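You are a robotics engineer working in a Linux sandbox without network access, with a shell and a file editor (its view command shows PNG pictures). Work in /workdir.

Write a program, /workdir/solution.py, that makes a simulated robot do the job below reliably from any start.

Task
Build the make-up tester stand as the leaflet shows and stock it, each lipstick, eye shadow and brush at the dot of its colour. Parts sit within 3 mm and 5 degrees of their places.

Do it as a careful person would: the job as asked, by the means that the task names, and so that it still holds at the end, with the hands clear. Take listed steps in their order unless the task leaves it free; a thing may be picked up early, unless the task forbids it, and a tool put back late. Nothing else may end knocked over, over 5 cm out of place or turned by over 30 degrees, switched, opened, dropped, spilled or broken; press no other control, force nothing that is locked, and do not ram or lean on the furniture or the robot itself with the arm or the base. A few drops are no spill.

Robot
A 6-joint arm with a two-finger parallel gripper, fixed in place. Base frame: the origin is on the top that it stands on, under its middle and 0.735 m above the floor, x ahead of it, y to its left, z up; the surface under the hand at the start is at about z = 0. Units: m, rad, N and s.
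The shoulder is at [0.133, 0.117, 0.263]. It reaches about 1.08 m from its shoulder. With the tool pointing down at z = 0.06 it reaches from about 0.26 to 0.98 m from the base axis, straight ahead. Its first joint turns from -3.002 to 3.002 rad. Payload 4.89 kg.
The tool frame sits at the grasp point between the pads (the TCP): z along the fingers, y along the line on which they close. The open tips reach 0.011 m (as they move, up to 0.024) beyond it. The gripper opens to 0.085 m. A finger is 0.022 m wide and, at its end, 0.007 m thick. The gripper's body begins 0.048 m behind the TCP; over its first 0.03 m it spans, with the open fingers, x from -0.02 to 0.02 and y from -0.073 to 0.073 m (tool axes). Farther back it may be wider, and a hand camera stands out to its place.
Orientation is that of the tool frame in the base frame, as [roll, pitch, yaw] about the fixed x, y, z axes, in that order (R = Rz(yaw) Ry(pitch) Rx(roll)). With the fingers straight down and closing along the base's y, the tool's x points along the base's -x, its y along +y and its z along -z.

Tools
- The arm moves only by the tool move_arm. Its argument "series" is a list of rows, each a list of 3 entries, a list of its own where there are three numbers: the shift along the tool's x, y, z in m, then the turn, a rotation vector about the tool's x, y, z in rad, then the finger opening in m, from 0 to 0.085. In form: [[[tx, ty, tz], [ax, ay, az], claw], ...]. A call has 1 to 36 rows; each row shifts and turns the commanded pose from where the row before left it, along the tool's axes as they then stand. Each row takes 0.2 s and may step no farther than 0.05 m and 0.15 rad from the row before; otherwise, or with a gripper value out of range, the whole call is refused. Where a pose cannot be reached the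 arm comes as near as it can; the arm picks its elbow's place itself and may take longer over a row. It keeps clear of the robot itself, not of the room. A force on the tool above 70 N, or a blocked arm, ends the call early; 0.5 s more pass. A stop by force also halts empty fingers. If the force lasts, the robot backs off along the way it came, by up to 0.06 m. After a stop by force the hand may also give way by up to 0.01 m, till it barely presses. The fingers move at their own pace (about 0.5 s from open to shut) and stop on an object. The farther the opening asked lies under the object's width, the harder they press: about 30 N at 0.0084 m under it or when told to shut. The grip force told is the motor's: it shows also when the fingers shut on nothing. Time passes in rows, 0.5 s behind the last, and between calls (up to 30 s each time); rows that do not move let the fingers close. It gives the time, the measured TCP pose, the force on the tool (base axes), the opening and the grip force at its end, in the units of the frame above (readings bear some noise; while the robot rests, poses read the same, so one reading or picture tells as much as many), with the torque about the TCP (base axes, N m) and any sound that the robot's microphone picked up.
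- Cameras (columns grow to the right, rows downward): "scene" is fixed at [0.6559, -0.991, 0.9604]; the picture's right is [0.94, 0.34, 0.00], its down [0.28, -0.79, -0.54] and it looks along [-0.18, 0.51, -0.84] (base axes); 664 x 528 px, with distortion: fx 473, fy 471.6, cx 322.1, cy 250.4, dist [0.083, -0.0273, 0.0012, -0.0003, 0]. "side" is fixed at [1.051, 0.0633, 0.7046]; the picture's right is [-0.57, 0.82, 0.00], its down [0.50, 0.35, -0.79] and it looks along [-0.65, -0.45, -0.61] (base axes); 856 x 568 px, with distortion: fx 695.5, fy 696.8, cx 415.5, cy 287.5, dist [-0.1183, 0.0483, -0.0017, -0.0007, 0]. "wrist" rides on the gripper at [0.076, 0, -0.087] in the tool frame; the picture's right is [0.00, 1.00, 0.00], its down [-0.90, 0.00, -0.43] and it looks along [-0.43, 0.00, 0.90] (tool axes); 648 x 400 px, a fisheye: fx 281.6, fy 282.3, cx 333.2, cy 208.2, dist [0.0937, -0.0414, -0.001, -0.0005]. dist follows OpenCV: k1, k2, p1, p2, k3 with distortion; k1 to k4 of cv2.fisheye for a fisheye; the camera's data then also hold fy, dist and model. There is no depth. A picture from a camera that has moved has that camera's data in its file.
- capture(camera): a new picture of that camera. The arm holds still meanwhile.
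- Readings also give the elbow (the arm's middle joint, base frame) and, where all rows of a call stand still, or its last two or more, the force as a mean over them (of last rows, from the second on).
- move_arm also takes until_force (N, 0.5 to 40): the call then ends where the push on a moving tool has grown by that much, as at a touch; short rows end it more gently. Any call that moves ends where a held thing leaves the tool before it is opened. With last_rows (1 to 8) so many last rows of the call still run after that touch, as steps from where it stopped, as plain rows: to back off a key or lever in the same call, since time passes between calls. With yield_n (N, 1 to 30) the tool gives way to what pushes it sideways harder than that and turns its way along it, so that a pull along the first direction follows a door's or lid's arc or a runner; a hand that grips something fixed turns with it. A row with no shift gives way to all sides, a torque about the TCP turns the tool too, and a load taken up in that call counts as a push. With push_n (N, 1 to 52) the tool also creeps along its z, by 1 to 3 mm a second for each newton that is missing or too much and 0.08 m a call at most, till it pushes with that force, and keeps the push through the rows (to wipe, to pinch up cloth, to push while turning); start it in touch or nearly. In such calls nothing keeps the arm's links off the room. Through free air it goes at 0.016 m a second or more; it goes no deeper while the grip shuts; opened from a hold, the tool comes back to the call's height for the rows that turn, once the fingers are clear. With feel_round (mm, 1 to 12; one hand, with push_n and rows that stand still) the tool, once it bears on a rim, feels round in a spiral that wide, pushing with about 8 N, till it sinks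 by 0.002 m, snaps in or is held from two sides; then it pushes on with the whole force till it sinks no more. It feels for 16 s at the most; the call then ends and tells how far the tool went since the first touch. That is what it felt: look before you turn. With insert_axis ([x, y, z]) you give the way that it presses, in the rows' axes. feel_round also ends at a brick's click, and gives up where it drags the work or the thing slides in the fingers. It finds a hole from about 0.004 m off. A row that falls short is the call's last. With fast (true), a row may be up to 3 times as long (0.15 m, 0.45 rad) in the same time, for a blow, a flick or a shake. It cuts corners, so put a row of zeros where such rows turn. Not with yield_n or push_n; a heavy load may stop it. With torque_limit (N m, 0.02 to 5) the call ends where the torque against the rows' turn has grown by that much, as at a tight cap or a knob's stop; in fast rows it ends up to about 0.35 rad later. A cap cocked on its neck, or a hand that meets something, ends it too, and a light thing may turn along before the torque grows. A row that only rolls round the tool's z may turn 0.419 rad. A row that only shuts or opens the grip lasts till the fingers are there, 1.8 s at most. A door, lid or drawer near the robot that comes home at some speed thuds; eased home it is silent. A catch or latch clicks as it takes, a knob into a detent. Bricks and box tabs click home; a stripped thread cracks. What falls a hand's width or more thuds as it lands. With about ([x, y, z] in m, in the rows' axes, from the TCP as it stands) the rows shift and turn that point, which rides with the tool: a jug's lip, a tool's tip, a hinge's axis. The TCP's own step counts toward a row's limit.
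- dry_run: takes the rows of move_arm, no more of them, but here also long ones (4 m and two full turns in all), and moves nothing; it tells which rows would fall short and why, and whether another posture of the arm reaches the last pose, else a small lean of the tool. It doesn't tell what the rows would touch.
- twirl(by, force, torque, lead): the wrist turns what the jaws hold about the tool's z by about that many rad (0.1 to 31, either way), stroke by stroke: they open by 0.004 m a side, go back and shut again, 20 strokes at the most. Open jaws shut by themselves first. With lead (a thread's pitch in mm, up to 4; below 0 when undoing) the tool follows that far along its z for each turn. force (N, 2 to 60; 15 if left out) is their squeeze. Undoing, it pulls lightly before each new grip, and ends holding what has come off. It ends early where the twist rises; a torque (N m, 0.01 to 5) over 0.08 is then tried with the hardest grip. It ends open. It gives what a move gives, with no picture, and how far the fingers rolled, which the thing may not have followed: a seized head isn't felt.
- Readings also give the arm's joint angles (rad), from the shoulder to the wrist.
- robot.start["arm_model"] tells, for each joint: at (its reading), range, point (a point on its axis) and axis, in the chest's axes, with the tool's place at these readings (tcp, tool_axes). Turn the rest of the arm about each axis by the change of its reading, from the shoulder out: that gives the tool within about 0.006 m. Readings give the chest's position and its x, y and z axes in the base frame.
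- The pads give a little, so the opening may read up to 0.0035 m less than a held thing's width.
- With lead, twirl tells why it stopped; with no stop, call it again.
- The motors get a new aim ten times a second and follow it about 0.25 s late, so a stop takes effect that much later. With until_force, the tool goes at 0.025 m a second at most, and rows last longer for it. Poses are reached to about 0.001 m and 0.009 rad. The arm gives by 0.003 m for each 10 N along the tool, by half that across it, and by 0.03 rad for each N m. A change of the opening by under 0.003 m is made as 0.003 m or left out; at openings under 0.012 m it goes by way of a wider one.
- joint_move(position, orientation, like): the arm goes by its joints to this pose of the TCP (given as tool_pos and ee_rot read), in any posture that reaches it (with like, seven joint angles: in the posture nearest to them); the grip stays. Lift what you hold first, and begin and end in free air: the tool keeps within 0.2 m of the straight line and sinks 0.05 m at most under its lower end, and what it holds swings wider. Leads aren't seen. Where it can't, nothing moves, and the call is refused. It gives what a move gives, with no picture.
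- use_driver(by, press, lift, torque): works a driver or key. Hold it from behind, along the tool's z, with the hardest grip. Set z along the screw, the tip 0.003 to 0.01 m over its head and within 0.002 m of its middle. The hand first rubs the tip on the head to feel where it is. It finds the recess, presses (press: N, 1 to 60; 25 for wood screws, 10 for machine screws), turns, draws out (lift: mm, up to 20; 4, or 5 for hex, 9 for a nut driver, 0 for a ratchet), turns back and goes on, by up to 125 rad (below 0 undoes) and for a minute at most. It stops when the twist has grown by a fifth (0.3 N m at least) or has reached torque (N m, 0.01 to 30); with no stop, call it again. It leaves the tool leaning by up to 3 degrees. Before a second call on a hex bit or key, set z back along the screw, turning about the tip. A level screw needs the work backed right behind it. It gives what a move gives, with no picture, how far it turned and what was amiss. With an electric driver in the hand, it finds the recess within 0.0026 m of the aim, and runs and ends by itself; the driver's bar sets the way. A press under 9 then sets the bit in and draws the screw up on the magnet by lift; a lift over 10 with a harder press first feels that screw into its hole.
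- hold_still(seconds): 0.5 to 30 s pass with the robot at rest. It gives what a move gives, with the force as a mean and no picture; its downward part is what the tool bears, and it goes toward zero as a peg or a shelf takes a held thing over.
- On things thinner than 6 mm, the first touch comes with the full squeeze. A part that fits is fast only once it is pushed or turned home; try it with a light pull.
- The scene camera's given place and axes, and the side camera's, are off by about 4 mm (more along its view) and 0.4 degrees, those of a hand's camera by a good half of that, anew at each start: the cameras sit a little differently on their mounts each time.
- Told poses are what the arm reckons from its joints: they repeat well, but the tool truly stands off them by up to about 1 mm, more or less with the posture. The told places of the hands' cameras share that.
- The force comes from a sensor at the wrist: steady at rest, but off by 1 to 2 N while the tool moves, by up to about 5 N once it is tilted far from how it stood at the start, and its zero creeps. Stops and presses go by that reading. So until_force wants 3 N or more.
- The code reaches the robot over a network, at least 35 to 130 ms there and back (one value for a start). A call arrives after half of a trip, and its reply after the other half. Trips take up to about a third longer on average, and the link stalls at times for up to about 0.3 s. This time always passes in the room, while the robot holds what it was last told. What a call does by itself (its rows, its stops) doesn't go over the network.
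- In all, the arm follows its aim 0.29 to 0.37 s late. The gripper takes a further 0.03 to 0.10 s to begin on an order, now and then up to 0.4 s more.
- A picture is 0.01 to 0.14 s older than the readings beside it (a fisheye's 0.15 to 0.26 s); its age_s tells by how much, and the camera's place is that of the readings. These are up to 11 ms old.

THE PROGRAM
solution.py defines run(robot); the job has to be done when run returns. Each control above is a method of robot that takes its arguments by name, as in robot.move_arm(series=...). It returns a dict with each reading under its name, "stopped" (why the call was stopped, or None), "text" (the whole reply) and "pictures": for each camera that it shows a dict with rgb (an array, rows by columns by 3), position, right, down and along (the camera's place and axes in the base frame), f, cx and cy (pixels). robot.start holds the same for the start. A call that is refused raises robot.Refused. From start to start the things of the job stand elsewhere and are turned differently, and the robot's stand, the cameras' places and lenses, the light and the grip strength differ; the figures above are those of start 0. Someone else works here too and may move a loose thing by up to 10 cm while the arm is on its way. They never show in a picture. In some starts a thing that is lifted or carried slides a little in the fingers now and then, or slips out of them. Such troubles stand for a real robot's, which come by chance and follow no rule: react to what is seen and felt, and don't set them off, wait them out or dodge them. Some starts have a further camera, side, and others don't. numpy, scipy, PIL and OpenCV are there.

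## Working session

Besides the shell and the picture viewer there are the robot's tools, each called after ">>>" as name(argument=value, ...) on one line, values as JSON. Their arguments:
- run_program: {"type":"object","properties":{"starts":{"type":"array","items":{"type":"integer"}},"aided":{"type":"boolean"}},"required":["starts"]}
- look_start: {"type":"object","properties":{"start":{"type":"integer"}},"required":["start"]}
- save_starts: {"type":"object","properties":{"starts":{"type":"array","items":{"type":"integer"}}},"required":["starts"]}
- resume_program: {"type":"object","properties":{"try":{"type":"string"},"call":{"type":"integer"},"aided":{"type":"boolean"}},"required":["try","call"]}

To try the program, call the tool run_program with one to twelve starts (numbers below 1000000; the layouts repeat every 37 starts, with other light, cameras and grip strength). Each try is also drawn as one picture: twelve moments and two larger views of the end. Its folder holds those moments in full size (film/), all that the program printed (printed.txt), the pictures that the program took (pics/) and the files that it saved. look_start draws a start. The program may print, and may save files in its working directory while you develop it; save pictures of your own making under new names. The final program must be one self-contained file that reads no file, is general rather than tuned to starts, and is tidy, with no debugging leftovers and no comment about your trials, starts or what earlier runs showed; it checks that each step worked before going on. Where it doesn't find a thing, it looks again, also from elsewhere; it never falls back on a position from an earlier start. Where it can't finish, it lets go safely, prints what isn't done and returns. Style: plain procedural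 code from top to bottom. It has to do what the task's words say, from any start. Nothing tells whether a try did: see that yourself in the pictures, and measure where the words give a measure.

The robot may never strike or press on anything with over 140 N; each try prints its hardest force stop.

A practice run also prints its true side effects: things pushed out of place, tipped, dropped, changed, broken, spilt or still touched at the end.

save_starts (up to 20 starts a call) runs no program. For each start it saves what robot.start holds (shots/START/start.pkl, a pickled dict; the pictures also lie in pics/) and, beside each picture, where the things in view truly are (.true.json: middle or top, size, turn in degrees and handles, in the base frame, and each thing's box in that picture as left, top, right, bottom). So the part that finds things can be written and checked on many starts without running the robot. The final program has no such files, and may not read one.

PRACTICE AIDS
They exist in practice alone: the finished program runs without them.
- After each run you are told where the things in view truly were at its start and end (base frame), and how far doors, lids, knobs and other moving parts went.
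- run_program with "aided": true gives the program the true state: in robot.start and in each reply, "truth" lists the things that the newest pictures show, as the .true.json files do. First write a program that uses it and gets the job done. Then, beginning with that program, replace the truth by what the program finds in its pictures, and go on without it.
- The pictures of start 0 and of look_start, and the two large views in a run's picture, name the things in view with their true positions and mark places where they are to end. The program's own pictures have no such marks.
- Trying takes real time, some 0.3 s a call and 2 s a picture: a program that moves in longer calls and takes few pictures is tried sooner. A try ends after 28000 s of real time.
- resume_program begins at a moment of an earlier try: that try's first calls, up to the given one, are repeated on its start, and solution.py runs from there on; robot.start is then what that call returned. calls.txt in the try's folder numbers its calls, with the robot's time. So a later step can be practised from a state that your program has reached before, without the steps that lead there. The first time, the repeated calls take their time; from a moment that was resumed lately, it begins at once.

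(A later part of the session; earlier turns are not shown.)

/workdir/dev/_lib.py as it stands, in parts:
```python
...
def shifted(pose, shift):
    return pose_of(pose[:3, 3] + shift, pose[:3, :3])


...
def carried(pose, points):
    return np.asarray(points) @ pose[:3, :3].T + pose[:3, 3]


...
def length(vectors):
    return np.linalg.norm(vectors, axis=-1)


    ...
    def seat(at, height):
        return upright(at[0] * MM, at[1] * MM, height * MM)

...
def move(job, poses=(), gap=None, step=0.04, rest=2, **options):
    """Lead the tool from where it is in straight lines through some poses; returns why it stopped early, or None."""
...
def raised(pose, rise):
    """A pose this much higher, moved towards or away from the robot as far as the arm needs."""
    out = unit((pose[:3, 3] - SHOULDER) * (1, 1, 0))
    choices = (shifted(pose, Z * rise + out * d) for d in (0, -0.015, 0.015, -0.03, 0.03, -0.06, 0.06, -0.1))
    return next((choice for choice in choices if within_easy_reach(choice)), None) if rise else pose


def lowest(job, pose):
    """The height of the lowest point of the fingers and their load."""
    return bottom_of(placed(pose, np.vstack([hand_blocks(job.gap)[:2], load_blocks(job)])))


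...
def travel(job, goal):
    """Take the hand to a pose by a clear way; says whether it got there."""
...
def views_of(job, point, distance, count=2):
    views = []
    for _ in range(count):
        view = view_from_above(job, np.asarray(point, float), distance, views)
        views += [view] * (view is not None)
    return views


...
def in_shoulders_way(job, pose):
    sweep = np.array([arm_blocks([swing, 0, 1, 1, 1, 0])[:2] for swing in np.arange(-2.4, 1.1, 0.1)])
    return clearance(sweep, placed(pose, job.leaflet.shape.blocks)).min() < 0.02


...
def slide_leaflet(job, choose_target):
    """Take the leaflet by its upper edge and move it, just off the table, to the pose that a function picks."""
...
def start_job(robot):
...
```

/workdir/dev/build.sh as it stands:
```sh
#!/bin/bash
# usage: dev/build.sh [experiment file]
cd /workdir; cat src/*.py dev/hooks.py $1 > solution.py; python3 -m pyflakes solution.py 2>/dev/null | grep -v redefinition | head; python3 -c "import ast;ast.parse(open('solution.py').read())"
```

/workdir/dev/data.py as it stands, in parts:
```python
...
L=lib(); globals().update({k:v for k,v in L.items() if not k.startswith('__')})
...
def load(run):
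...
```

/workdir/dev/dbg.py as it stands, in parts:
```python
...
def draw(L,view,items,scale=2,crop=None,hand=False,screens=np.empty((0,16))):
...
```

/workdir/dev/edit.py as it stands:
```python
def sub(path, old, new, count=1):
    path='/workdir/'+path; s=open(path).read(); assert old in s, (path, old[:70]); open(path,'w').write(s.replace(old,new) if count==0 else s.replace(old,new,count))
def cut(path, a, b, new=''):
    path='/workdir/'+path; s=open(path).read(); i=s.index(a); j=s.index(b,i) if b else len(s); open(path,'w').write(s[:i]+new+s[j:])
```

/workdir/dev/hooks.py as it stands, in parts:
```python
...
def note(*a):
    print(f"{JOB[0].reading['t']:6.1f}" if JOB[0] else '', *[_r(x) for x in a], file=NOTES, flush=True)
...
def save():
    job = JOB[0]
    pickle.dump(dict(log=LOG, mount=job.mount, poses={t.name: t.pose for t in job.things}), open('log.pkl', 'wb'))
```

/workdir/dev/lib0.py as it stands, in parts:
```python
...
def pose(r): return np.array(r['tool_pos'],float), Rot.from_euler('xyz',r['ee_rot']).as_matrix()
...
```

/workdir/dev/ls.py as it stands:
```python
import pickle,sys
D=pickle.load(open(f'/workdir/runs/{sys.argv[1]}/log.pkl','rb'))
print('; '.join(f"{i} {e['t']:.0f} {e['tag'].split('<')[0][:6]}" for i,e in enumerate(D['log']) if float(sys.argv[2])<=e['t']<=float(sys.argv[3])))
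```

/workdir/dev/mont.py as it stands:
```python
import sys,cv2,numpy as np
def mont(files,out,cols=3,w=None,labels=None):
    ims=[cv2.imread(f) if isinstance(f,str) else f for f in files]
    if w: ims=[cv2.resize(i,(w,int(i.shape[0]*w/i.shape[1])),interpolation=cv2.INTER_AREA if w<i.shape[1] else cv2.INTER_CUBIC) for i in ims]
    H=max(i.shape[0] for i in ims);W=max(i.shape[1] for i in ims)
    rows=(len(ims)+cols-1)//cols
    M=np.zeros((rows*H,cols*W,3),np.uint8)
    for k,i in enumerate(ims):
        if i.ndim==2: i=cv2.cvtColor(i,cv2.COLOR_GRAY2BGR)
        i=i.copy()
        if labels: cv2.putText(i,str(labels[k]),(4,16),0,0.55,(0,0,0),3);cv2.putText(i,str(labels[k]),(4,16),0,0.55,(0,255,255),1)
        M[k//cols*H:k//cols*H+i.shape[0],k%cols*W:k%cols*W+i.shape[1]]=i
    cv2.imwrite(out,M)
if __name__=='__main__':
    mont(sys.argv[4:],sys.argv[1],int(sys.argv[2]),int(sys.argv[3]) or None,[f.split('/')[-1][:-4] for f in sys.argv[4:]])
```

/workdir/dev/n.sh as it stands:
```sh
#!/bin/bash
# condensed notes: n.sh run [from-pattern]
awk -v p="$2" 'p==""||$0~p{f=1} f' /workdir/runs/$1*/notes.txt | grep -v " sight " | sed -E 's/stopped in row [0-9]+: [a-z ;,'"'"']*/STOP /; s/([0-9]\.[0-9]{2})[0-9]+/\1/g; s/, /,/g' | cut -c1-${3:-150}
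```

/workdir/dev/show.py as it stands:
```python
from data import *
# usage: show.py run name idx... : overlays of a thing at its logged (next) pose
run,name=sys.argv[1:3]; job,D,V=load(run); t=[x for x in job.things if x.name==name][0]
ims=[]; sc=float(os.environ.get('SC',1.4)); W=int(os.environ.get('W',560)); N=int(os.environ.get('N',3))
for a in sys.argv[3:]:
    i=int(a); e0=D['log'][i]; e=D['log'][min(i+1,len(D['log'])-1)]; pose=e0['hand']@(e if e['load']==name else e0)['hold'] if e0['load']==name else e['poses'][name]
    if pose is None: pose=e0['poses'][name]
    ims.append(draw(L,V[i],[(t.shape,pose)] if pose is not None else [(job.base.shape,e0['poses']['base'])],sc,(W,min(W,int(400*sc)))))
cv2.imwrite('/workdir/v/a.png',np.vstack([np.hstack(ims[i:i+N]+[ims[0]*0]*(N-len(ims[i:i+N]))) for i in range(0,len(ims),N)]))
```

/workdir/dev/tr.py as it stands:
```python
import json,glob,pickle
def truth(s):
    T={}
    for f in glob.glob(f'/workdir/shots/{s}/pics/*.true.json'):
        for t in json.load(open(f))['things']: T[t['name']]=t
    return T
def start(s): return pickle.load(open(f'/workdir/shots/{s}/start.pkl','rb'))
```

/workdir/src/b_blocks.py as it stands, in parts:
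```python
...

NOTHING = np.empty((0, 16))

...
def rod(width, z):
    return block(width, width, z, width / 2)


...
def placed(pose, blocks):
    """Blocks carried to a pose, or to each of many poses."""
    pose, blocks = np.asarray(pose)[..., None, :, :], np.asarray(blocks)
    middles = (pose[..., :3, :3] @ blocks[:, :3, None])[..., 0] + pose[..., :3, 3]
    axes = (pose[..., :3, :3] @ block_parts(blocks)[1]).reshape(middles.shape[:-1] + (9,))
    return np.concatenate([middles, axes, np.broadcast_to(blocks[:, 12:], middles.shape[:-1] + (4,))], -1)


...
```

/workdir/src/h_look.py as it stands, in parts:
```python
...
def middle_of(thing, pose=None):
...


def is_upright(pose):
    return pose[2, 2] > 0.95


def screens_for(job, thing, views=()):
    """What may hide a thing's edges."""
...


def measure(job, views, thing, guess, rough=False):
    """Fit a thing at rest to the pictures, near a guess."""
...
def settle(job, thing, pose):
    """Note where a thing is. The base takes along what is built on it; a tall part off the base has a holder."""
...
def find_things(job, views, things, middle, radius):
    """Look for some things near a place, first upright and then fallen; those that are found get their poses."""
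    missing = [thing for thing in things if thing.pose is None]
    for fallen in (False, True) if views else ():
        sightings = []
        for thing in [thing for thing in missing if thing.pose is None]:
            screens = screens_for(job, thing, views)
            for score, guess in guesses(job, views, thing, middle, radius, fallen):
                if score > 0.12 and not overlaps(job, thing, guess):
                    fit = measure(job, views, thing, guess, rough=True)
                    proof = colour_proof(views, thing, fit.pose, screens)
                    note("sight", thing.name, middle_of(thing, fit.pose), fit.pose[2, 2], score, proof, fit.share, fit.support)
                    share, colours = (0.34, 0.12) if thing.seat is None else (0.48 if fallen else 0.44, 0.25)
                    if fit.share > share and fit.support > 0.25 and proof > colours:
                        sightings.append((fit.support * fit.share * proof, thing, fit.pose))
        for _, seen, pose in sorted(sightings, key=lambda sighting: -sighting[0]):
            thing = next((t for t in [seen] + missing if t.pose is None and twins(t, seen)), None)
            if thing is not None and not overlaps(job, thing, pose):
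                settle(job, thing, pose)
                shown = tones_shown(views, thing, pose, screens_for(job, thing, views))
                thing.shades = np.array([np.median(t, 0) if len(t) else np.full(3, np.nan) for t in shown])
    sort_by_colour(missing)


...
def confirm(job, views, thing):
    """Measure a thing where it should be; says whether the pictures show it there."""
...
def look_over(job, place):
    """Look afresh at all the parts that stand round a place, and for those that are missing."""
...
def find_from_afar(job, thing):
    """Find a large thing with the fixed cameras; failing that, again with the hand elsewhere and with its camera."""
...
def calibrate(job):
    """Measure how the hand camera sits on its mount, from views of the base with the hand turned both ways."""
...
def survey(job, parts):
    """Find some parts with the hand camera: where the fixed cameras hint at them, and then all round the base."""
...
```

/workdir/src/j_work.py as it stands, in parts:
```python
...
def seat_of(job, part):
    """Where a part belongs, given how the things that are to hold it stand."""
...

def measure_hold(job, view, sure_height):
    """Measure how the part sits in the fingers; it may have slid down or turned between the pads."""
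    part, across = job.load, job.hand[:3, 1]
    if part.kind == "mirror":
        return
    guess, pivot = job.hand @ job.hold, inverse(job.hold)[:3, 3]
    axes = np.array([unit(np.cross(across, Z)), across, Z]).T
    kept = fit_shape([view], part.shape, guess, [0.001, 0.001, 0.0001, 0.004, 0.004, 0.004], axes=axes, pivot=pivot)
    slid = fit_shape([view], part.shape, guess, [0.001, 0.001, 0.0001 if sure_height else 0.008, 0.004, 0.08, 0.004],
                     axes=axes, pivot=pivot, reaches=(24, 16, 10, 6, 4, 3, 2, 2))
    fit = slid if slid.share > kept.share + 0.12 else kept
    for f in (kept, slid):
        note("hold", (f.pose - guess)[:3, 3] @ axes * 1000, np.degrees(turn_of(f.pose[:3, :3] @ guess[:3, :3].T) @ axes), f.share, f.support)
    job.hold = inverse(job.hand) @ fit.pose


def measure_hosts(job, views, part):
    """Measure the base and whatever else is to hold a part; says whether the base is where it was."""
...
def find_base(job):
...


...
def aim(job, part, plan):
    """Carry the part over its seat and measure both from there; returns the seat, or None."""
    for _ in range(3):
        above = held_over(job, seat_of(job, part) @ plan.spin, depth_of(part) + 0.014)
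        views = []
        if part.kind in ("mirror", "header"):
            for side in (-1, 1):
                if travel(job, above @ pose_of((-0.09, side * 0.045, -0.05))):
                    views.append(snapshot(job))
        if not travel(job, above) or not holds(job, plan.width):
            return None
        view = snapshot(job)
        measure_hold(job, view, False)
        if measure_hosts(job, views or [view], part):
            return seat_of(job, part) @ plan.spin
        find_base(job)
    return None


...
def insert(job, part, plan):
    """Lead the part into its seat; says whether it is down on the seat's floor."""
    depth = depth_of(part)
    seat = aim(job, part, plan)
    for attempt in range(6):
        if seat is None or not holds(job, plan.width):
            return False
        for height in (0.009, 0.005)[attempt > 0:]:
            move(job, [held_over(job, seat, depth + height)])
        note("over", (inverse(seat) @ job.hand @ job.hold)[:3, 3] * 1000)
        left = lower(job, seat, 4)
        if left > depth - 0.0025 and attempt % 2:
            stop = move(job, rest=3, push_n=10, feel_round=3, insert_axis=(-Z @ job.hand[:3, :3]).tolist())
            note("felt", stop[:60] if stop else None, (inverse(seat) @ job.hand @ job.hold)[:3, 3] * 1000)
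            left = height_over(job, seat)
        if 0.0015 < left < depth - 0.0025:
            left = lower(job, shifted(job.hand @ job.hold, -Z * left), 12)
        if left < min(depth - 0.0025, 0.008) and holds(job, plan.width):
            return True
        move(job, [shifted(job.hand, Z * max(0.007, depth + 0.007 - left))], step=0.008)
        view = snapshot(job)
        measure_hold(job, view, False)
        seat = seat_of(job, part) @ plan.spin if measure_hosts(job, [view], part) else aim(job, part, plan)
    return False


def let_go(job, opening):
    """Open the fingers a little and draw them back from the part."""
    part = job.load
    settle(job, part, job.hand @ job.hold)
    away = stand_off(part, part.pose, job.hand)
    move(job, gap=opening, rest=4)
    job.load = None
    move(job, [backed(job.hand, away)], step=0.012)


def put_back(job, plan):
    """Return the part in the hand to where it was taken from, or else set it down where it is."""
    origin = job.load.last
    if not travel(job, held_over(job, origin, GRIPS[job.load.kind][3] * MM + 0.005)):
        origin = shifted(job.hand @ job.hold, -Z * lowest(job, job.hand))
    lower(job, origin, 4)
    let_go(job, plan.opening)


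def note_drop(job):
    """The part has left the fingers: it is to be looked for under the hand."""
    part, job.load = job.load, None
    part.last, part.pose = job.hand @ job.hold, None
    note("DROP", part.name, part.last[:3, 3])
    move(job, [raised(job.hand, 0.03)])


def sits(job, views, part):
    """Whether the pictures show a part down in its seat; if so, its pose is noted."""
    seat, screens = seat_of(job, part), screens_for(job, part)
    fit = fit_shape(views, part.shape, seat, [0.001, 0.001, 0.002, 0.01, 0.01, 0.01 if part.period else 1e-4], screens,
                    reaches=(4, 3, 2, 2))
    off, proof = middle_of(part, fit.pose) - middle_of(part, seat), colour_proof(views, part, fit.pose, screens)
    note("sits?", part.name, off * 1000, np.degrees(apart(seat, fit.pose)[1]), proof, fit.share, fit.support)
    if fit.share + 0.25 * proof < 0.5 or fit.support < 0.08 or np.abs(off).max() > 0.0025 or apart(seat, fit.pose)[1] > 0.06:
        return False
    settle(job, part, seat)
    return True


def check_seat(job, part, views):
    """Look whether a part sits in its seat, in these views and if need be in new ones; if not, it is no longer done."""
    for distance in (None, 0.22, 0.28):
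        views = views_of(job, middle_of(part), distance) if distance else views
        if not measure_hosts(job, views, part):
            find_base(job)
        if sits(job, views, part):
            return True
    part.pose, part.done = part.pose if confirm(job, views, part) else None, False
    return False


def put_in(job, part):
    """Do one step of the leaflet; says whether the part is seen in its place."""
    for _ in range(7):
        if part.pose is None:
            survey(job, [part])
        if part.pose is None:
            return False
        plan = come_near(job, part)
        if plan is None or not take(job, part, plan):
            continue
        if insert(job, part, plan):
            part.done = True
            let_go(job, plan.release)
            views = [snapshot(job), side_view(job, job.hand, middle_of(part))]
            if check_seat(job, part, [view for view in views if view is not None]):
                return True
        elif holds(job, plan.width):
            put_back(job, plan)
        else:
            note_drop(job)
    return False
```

```bash
cd /workdir; dev/n.sh 012_start8 "===== brown" 130 | head -24; dev/n.sh 012_start3 "===== green" 130 | head -42;  python3 dev/ls.py 012_start17 775 815
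```

```text
 307.9 ===== brown lipstick
 313.9 confirm brown lipstick [-0.51,-0.89,0.0] 0.75 0.83 0.83
 318.3 confirm brown lipstick [0.63,0.31,0.00] 0.66 0.89 0.88
 318.3 confirm brown lipstick [0.13,-0.14,1.26] 0.67 0.87 0.87
 318.3 plan brown lipstick 0.88 30.0 [6.66,-3.84,45.33] 0.03 at [229.35,-73.67,4.36] [0.00,0.00]
 326.4 grip None [-0.06,-0.08,-0.15] 0.01 19.9 [-1.1,-1.0,1.3]
 328.4 lifted 0.01 -0.6
 334.2 TRUE-hold [-0.17,0.14,-0.30] {'tilt': 0}
 334.2 hold [0.75,0.39,-0.00] [0.03,-0.04,-0.00] 0.38 0.37
 334.2 hold [0.60,0.12,6.60] [-0.00,-2.30,-0.01] 0.72 0.67
 334.2 host base [-0.00,-0.23,-0.00] [0.00,-0.0,-0.04] 1.0 0.71
 334.2 host riser [0.08,0.02,-0.01] [0.0,0.0,0.04] 1.0 0.32
 337.2 over [0.52,-0.03,19.37]
 338.2 touch 4 True [0.54,-0.22,18.84] [-0.3,1.9,-0.6] [-0.04,-0.07,0.02]
 339.6 TRUE-hold [0.15,-0.53,-7.07] {'tilt': 2}
 339.6 hold [-0.03,0.18,0.00] [0.00,0.00,-0.00] 0.69 0.66
 339.6 hold [0.10,-0.77,11.21] [0.01,-0.70,0.00] 0.38 0.38
 339.6 host base [0.04,0.04,0.00] [0.0,-0.0,-0.01] 0.99 0.66
 339.6 host riser [-0.02,-0.10,-0.01] [0.0,0.0,0.01] 1.0 0.33
 341.2 over [-0.13,0.57,19.81]
 342.2 touch 4 True [0.80,0.09,18.97] [0.5,2.6,-1.0] [0.05,-0.05,-0.01]
 345.6 felt STOP [0.13,0.63,6.70]
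 346.8 touch 12 True [-0.23,-0.15,6.69] [0.0,0.4,1.5] [-0.09,-0.04,0.02]
 354.6 host base [-0.22,-0.09,-0.00] [0.00,-0.00,0.06] 0.99 0.76
 477.8 ===== green eye shadow
 485.2 confirm green eye shadow [0.89,-0.56,-0.00] 0.69 0.74 0.74
 489.4 confirm green eye shadow [-0.22,0.42,-0.00] 0.62 0.99 0.99
 489.4 confirm green eye shadow [-0.05,-0.07,-0.85] 0.65 0.90 0.90
 489.4 plan green eye shadow 0.84 15.0 [-1.28,-4.78,35.47] 0.05 at [897.83,342.48,4.04] [0.00,-0.0]
 496.0 grip None [0.19,0.81,-1.48] 0.03 24.4 [-0.1,-0.6,3.4]
 497.8 lifted 0.03 -0.5
 503.7 TRUE-hold [-0.32,0.24,-2.23] {'tilt': 1}
 503.7 hold [0.33,-0.4,0.00] [-0.01,-0.00,0.00] 0.24 0.22
 503.7 hold [-0.67,-0.02,-3.02] [-0.01,-1.07,0.00] 0.98 0.88
 503.7 host base [0.01,0.05,0.04] [0.00,-0.00,-0.02] 1.0 0.5
 506.6 over [-0.70,-0.66,10.76]
 508.0 touch 4 True [-0.25,0.05,2.26] [0.1,-0.6,1.1] [0.15,-0.02,-0.01]
 509.3 touch 12 True [-0.38,-0.42,-1.13] [0.4,-0.2,1.9] [0.05,0.03,0.01]
 516.5 host base [0.02,-0.16,-0.02] [0.00,-0.00,-0.01] 0.99 0.62
 516.5 sits? green eye shadow [-0.12,-0.52,-0.50] 0.18 0.34 0.91 0.77
 516.5 ===== yellow eye shadow
 522.5 confirm yellow eye shadow [-0.40,-0.18,-0.00] 0.09 0.93 0.93
 522.5 neighbour yellow eye shadow False
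 527.6 confirm yellow eye shadow [0.40,0.41,0.00] 0.48 0.83 0.83
 527.6 confirm yellow eye shadow [-0.47,0.01,0.68] 0.26 0.86 0.86
 527.6 plan yellow eye shadow 0.13 0.0 [0.0,0.0,31.12] 0.05 at [836.22,180.86,4.08] [0.00,0.00]
 534.2 grip None [0.13,-0.08,-0.19] 0.02 0.1 [0.4,-0.8,1.2]
 542.1 confirm yellow eye shadow [5.82,7.21,-0.0] 0.14 0.07 0.07
 542.1 visit [0.83,0.18,0.0]
 558.2 confirm grey eye shadow [-0.18,-0.35,-0.16] 0.90 0.89 0.89
 558.2 costs shadow [[0.00]]
 558.2 costs shadow [[0.00]]
 562.4 confirm yellow eye shadow [-0.07,0.00,-0.00] 0.96 0.89 0.89
 566.4 confirm yellow eye shadow [0.16,0.18,-0.00] 0.15 0.83 0.83
 566.4 confirm yellow eye shadow [-0.23,-0.14,-0.39] 0.54 0.86 0.86
 566.4 plan yellow eye shadow 0.12 0.0 [0.0,0.0,31.12] 0.05 at [881.44,205.40,3.7] [0.00,0.00]
 573.0 grip None [-0.04,-0.31,-0.67] 0.03 24.4 [-0.3,-0.9,1.5]
 574.7 lifted 0.03 -0.5
 581.5 TRUE-hold [-0.91,-0.07,0.69] {'tilt': 0}
 581.5 hold [-0.52,-0.22,-0.00] [-0.00,0.00,-0.0] 0.76 0.63
 581.5 hold [-0.32,-0.23,-0.26] [-0.00,-0.16,0.00] 0.77 0.64
 581.5 host base [0.00,-0.04,0.02] [0.00,-0.00,0.06] 1.0 0.55
 584.4 over [-0.04,-0.40,10.42]
 585.8 touch 4 True [0.08,0.02,2.42] [0.5,-0.6,0.6] [0.13,0.0,-0.01]
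 587.1 touch 12 True [-0.19,-0.35,-0.67] [-0.1,-0.6,1.3] [0.1,0.02,0.0]
 594.0 host base [-0.04,0.00,-0.03] [-0.0,-0.0,-0.06] 0.96 0.49
112 776 aim; 113 786 put_in; 114 789 side_v; 115 792 view_f; 116 796 view_f; 117 800 view_f; 118 804 view_f; 119 807 view_f; 120 810 view_f; 121 814 view_f
```

```bash
cd /workdir/dev; python3 ls.py 012_start8 330 345; cat dbg.py | head -40; W=400 SC=2.5 N=4 python3 show.py 012_start17 "eye brush" 112 113 114 115; cp ../v/a.png ../v/b.png
```

```text
44 334 aim; 45 340 insert
import json, glob, os, sys, pickle
import numpy as np, cv2
sys.path.insert(0,'/workdir/dev')
from mont import mont
from tr import truth, start
def lib(*parts):
    src=''.join(open(f).read() for f in sorted(glob.glob('/workdir/src/*.py')) if not parts or os.path.basename(f)[0] in parts)
    g={'__name__':'lib'}; exec(compile(src,'/workdir/dev/_lib.py','exec'),g); open('/workdir/dev/_lib.py','w').write(src); return g
def draw(L,view,items,scale=2,crop=None,hand=False,screens=np.empty((0,16))):
    im=cv2.resize(np.clip(view.image[...,::-1],0,255).astype(np.uint8),None,fx=scale,fy=scale,interpolation=cv2.INTER_CUBIC)
    allp=[]
    for shape,pose in items:
        m=L['match_edges'](view,shape,pose,screens,2); e=L['edge_errors'](m,pose)
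        px=L['project'](view,L['carried'](pose,m.places)); allp.append(px)
        for p,ee,w in zip(px,e,m.weights):
            cv2.circle(im,tuple(np.round(((p+.5)*scale-.5)*8).astype(int)),8,(0,255,0) if abs(ee)<0.8 and w>0.3 else (0,0,255),-1,cv2.LINE_AA,3)
    if hand:
        pts=L['block_points'](L['hand_blocks'](view.gap)[:-3],0.003)
        for p in L['project'](view,L['carried'](view.hand,pts)):
            if p[0]>0: im[min(max(int(p[1]*scale),0),im.shape[0]-1),min(int(p[0]*scale),im.shape[1]-1)]=(255,255,0)
    if crop:
        P=np.vstack(allp); c=(P.min(0)+P.max(0))/2 if len(P) else view.middle
        w,h=crop; x=int(np.clip(c[0]*scale-w/2,0,im.shape[1]-w)); y=int(np.clip(c[1]*scale-h/2,0,im.shape[0]-h)); im=im[y:y+h,x:x+w]
    return im
def pics(run):
    return sorted(glob.glob(f'/workdir/runs/{run}/pics/*_wrist.png'))[1:]
def picture(f):
    p=json.load(open(f[:-4]+'.json')); p['rgb']=cv2.imread(f)[...,::-1].copy(); return p
```

View /workdir/v/b.png

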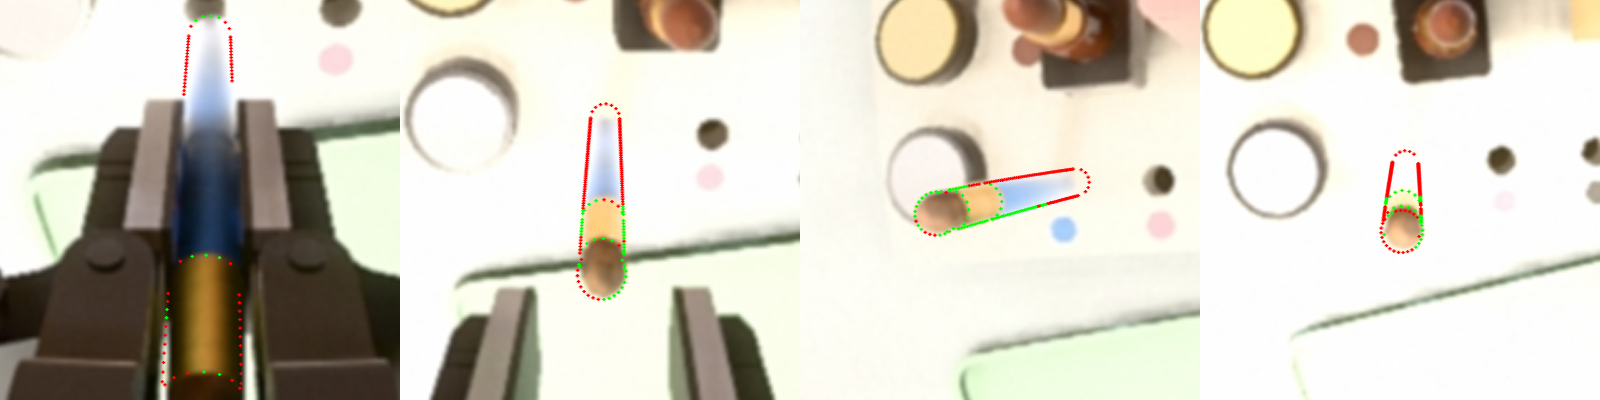

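```bash
cd /workdir/dev; cat > hv.py <<'E'
from data import *
# hv.py run idx... : in-hand overlay before and after measure
ims=[]
for a in sys.argv[1:]:
    run,i=a.split(':'); i=int(i); job,D,V=load(run); e=D['log'][i]; t=[x for x in job.things if x.name==e['load']][0]
    for h in (e['hold'],D['log'][i+1]['hold']):
        ims.append(draw(L,V[i],[(t.shape,e['hand']@h)],2,(400,500)))
cv2.imwrite('/workdir/v/a.png',np.vstack([np.hstack(ims[i:i+4]+[ims[0]*0]*(4-len(ims[i:i+4]))) for i in range(0,len(ims),4)]))
E
python3 ls.py 012_start3 960 970; python3 hv.py 012_start8:44 012_start8:45; cd ..; dev/n.sh 012_start3 "===== bronzer" 130 | head -22
```

```text
133 965 aim
 932.1 ===== bronzer brush
 945.4 confirm bronzer brush [0.43,-1.19,-0.00] 0.69 0.85 0.68
 948.7 confirm bronzer brush [0.59,0.50,-0.00] 0.31 0.89 0.72
 948.7 confirm bronzer brush [-1.91,-0.08,-0.89] 0.44 0.89 0.72
 948.7 plan bronzer brush 0.88 30.0 [7.48,2.00,57.42] 0.02 at [349.85,-135.44,3.70] [0.00,-0.00]
 957.2 grip None [0.14,0.23,0.16] 0.01 25.2 [-0.2,-0.4,1.0]
 959.3 lifted 0.01 -0.5
 965.3 TRUE-hold [-2.19,-0.14,-1.29] {'tilt': 0}
 965.3 hold [-0.03,-0.50,-0.00] [-0.06,-0.00,-0.00] 0.58 0.18
 965.3 hold [-0.80,-0.55,-1.64] [-0.07,0.76,0.00] 0.75 0.24
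 965.3 host base [0.19,-0.10,0.00] [0.0,-0.0,-0.00] 0.99 0.20
 968.1 over [-0.19,-0.28,23.60]
 970.1 touch 4 True [0.18,0.07,0.65] [0.1,-1.6,0.6] [0.13,0.06,0.02]
 977.2 host base [-0.11,-0.14,0.00] [0.0,-0.0,0.00] 1.0 0.16
 977.2 sits? bronzer brush [-0.48,0.20,-0.64] 0.06 0.51 0.22 0.18
 984.0 host base [0.05,0.56,-0.00] [0.0,-0.0,0.07] 1.0 0.24
 984.0 sits? bronzer brush [-0.42,-0.12,0.28] 0.39 0.21 0.31 0.25
 992.5 host base [0.01,-0.39,-0.00] [-0.0,0.0,0.04] 1.0 0.26
 992.5 sits? bronzer brush [-1.18,1.79,-0.21] 0.65 0.20 0.45 0.35
1014.7 leaflet gap 0.00 [0.7,-1.0,0.3]
1017.5 carried None [1.3,-1.1,-2.7] 0.00
```

View /workdir/v/a.png

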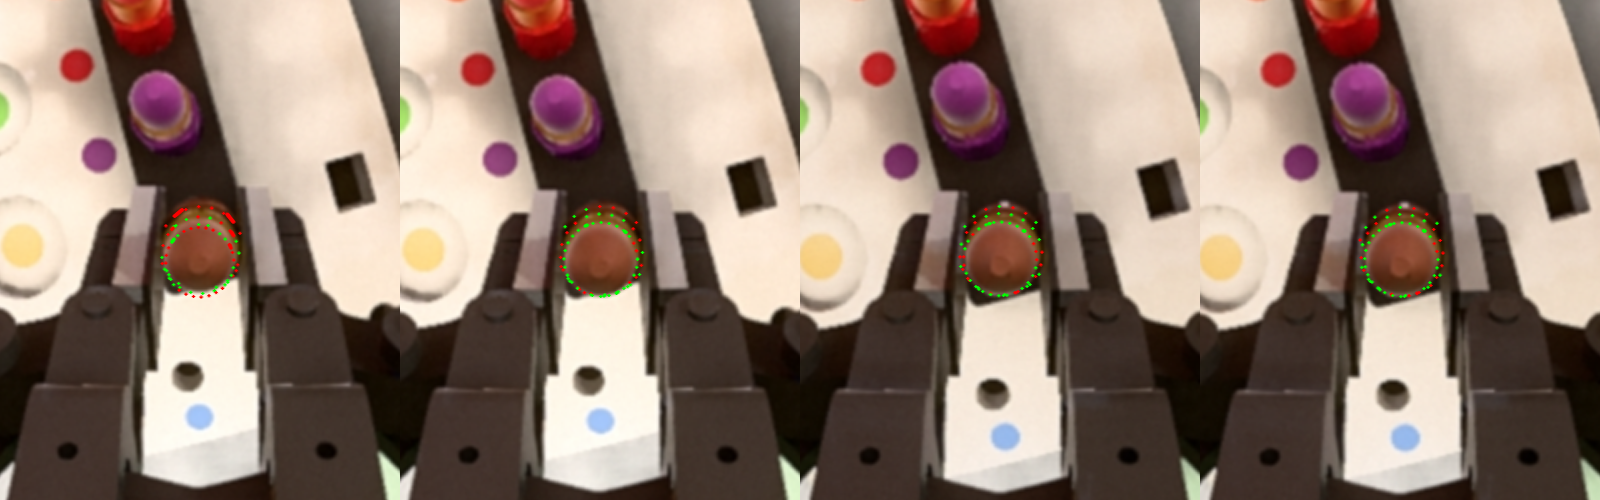

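```bash
cd /workdir; cat > /tmp/e.py <<'E'
import sys; sys.path.insert(0,'/workdir/dev')
from edit import *
sub('src/j_work.py','def measure_hold(job, view, sure_height):','def measure_hold(job, view):')
sub('src/j_work.py','0.0001 if sure_height else 0.008','0.008')
sub('src/j_work.py','measure_hold(job, view, False)','measure_hold(job, view)',0)
sub('src/j_work.py','''    fit = slid if slid.share > kept.share + 0.12 else kept
''','''    fit = slid if slid.share > kept.share + 0.12 and (slid.pose - guess)[2, 3] < 0.0025 else kept
''')
sub('src/j_work.py','''left < min(depth - 0.0025, 0.008) and''','''left < min(depth - 0.0025, max(0.008, depth / 4)) and''')
sub('src/j_work.py','''    seat, screens = seat_of(job, part), screens_for(job, part)
''','''    seat, screens = seat_of(job, part), screens_for(job, part)
    if part.kind == "brush":  # Its glossy handle mirrors the base, so it is known by its ferrule and head.
        screens = np.vstack([screens, placed(seat, [rod(12, (0, 76))])])
''')
cut('src/j_work.py','def check_seat','def put_in','''def check_seat(job, part, views):
    """Look whether a part that was felt to be home sits in its seat; if it is seen elsewhere, it is no longer done."""
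    for distance in (None, 0.22, 0.28):
        views = views_of(job, middle_of(part), distance) if distance else views
        if not measure_hosts(job, views, part):
            find_base(job)
        if sits(job, views, part):
            return True
    seat, part.done = seat_of(job, part), False
    if not confirm(job, views, part):
        part.pose = None
        look_over(job, seat[:3, 3])
    if part.pose is None or length(middle_of(part) - middle_of(part, seat)) < 0.0025 and is_upright(part.pose):
        note("trusted", part.name)
        part.done = True
        settle(job, part, seat)
    return part.done


''')
open('/workdir/src/z_run.py','w').write('''

def prepare(job):
    """Find the large things, make room for the arm, measure the camera and find the parts."""
    find_from_afar(job, job.leaflet)
    find_from_afar(job, job.base)
    if in_shoulders_way(job, job.leaflet.pose):
        job.leaflet_home = job.leaflet.pose
        slide_leaflet(job, place_aside)
        note("leaflet", job.leaflet_home[:3, 3], job.leaflet.pose[:3, 3])
    calibrate(job)
    survey(job, job.parts)


def build(job):
    """Put in the parts in the leaflet's order, then look over the whole stand and mend what is amiss."""
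    for _ in range(3):
        for part in job.parts:
            note("=====", part.name)
            if not part.done and not put_in(job, part):
                raise RuntimeError(f"the {part.name} could not be put in its place")
        note("===== inspection")
        views = views_of(job, carried(job.base.pose, Z * 0.05), 0.33, 3)
        measure_hosts(job, views, job.riser)
        if all([sits(job, views, part) or check_seat(job, part, views) for part in job.parts]):
            return


def tidy_up(job):
    """Set down what is still in the hand, return the leaflet and lift the hand clear."""
    if job.load is not None:
        put_back(job, job.reading["finger_gap"] + 0.012)
    if job.leaflet_home is not None:
        slide_leaflet(job, place_back)
    clear = raised(job.hand, max(0, 0.22 - lowest(job, job.hand)))
    if clear is not None:
        travel(job, clear)


def run(robot):
    job = start_job(robot)
    for steps in ((prepare, build), (tidy_up,)):
        try:
            for step in steps:
                step(job)
        except (RuntimeError, robot.Refused) as trouble:
            print("Stopped:", trouble)
    left = [part.name for part in job.parts if not part.done]
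    print("Not done: " + ", ".join(left) if left else "The stand is built and stocked.")
''')
sub('src/j_work.py','def put_back(job, plan):','def put_back(job, opening):')
sub('src/j_work.py','''    let_go(job, plan.opening)


def note_drop''','''    let_go(job, opening)


def note_drop''')
sub('src/j_work.py','put_back(job, plan)\n','put_back(job, plan.opening)\n')
sub('src/j_work.py','''    move(job, [raised(job.hand, 0.03)])
''','''    move(job, [shifted(job.hand, Z * 0.02)])
''')
sub('src/b_blocks.py','NOTHING = np.empty((0, 16))','NOTHING = np.empty((0, 16))')
open('/workdir/dev/exp4.py','w').write('''
_run = run
def run(robot):
    try: _run(robot)
    finally: save()
''')
E
python3 /tmp/e.py; dev/build.sh dev/exp4.py; cat dev/fake.py | head -40
```

```text
# kinematic stand-in for smoke tests: wrist pictures are warped from the scene picture onto the table plane
from dbg import *
import time
class Fake:
    class Refused(Exception): pass
    def __init__(s,n,L):
        s.L=L; s.start=start(n); s.H=L['hand_pose'](s.start); s.t=0; s.gap=0.085
        s.cam=L['inverse'](s.H)@L['make_view'](s.start['pictures']['wrist']).told; s.scene=L['make_view'](s.start['pictures']['scene'])
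    def move_arm(s,series,**k):
        from scipy.spatial.transform import Rotation as R
        assert 1<=len(series)<=36
        for a,b,g in series:
            assert np.linalg.norm(a)<=0.05 and np.linalg.norm(b)<=0.15
            s.H=s.H@s.L['pose_of'](a,s.L['turn'](b)); s.t+=0.2; s.gap=max(g,0.002)
        return dict(t=s.t,tool_pos=s.H[:3,3].tolist(),ee_rot=R.from_matrix(s.H[:3,:3]).as_euler('xyz').tolist(),stopped=None,finger_gap=s.gap,wrist_force=[0,0,0],text='')
    def capture(s,camera):
        p=dict(s.start['pictures'][camera])
        if camera=='wrist':
            C=s.H@s.cam; p.update(position=C[:3,3],right=C[:3,0],down=C[:3,1],along=C[:3,2]); v=s.L['make_view'](p)
            h,w=v.image.shape[:2]; px=np.stack(np.meshgrid(np.arange(w),np.arange(h)),-1).reshape(-1,2)
            r=s.L['rays'](v,px); P=C[:3,3]+r*((0.02-C[2,3])/np.minimum(r[:,2:],-1e-3))
            p['rgb']=s.L['sample'](s.scene.image,s.L['project'](s.scene,P)).reshape(h,w,3)
        return {'pictures':{camera:p}}
if __name__=='__main__':
    os.chdir('/tmp'); L={'__name__':'x'}; exec(compile(open('/workdir/solution.py').read(),'/workdir/solution.py','exec'),L)
    os.chdir('/tmp'); t0=time.time(); L['run'](Fake(int(sys.argv[1]),L)); print('cpu',time.time()-t0)
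```

```bash
cd /workdir/dev; cat > cb.py <<'E'
from data import *
import multiprocessing as mp
def one(run):
    job,D,V=load(run); out=[]; job.mount=np.eye(4); T=truth(int(run.split('start')[1])%37)['tester stand base']
    m=np.array(T.get('middle') or T.get('centre'))
    for i,e in enumerate(D['log']):
        if e['tag']!='view_from_above<calibrate': continue
        job.base.pose=None; rows=[]
        L['note']=lambda *x: rows.append(np.r_[x[5:]].round(2).tolist()) if x[0]=='sight' else None
        find_things(job,[V[i]],[job.base],m,.2)
        if job.base.pose is None: out.append(('NO',rows[:1])); continue
        f=measure(job,[V[i]],job.base,job.base.pose,rough=True)
        out.append((int(length((job.base.pose[:3,3]-m)[:2])*1000),round(float(f.share),2),rows[0][0]))
    return run,out[:5]
for run,out in mp.Pool(2).map(one,[os.path.basename(r) for r in sorted(glob.glob('/workdir/runs/012*'))],1): print(run,*out)
E
time python3 cb.py
```

```text
012_start1 (2, 0.54, 0.4300000071525574) (2, 0.84, 0.4699999988079071) (2, 0.67, 0.44999998807907104) (2, 0.52, 0.41999998688697815) (2, 0.64, 0.44999998807907104)
012_start14 (2, 0.99, 0.5899999737739563) (0, 0.99, 0.2800000011920929) (0, 0.99, 0.4099999964237213) (0, 1.0, 0.3100000023841858) (0, 1.0, 0.5299999713897705)
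012_start15 (2, 0.96, 0.5899999737739563) (2, 0.97, 0.46000000834465027) (1, 0.97, 0.5799999833106995) (1, 0.97, 0.5299999713897705) (2, 0.96, 0.5899999737739563)
012_start16 (0, 0.81, 0.46000000834465027) (0, 0.96, 0.5699999928474426) (2, 0.96, 0.33000001311302185) (0, 0.78, 0.46000000834465027) (0, 0.97, 0.5799999833106995)
012_start17 (2, 0.48, 0.4300000071525574) (2, 0.95, 0.41999998688697815) (1, 0.95, 0.49000000953674316) (1, 0.96, 0.5699999928474426)
012_start2 (0, 1.0, 0.23000000417232513) (0, 1.0, 0.20999999344348907) (0, 1.0, 0.20999999344348907) (0, 1.0, 0.20999999344348907) (0, 1.0, 0.20999999344348907)
012_start3 (3, 0.99, 0.6399999856948853) (4, 0.99, 0.3700000047683716) (2, 1.0, 0.3100000023841858) (4, 1.0, 0.5400000214576721)
012_start4 (1, 0.99, 0.2800000011920929) (2, 0.98, 0.27000001072883606) (2, 1.0, 0.30000001192092896) (2, 0.98, 0.25999999046325684) (2, 1.0, 0.3400000035762787)
012_start5 (1, 0.96, 0.6499999761581421) (1, 0.99, 0.6100000143051147) (1, 0.98, 0.5799999833106995) (1, 0.98, 0.6499999761581421) (1, 0.97, 0.5299999713897705)
012_start6 (6, 1.0, 0.6399999856948853) (6, 1.0, 0.6399999856948853) (6, 0.99, 0.6200000047683716) (6, 0.99, 0.6700000166893005) (7, 1.0, 0.6100000143051147)
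012_start8 (3, 1.0, 0.3400000035762787) (3, 1.0, 0.30000001192092896) (4, 1.0, 0.550000011920929) (6, 0.99, 0.47999998927116394)
012_start9 (3, 0.83, 0.5) (2, 0.98, 0.6200000047683716) (1, 0.76, 0.5199999809265137) (3, 0.95, 0.550000011920929) (2, 0.99, 0.6700000166893005)
real	0m22.042s
user	0m39.234s
sys	0m1.130s
```

```bash
cd /workdir; cat > /tmp/e.py <<'E'
import sys; sys.path.insert(0,'/workdir/dev')
from edit import *
sub('src/h_look.py','(0.34, 0.12) if thing.seat is None','(0.34, 0.4 * (0.7 - fit.share)) if thing.seat is None')
E
python3 /tmp/e.py; dev/build.sh dev/exp4.py
```

```text
(no output)
```

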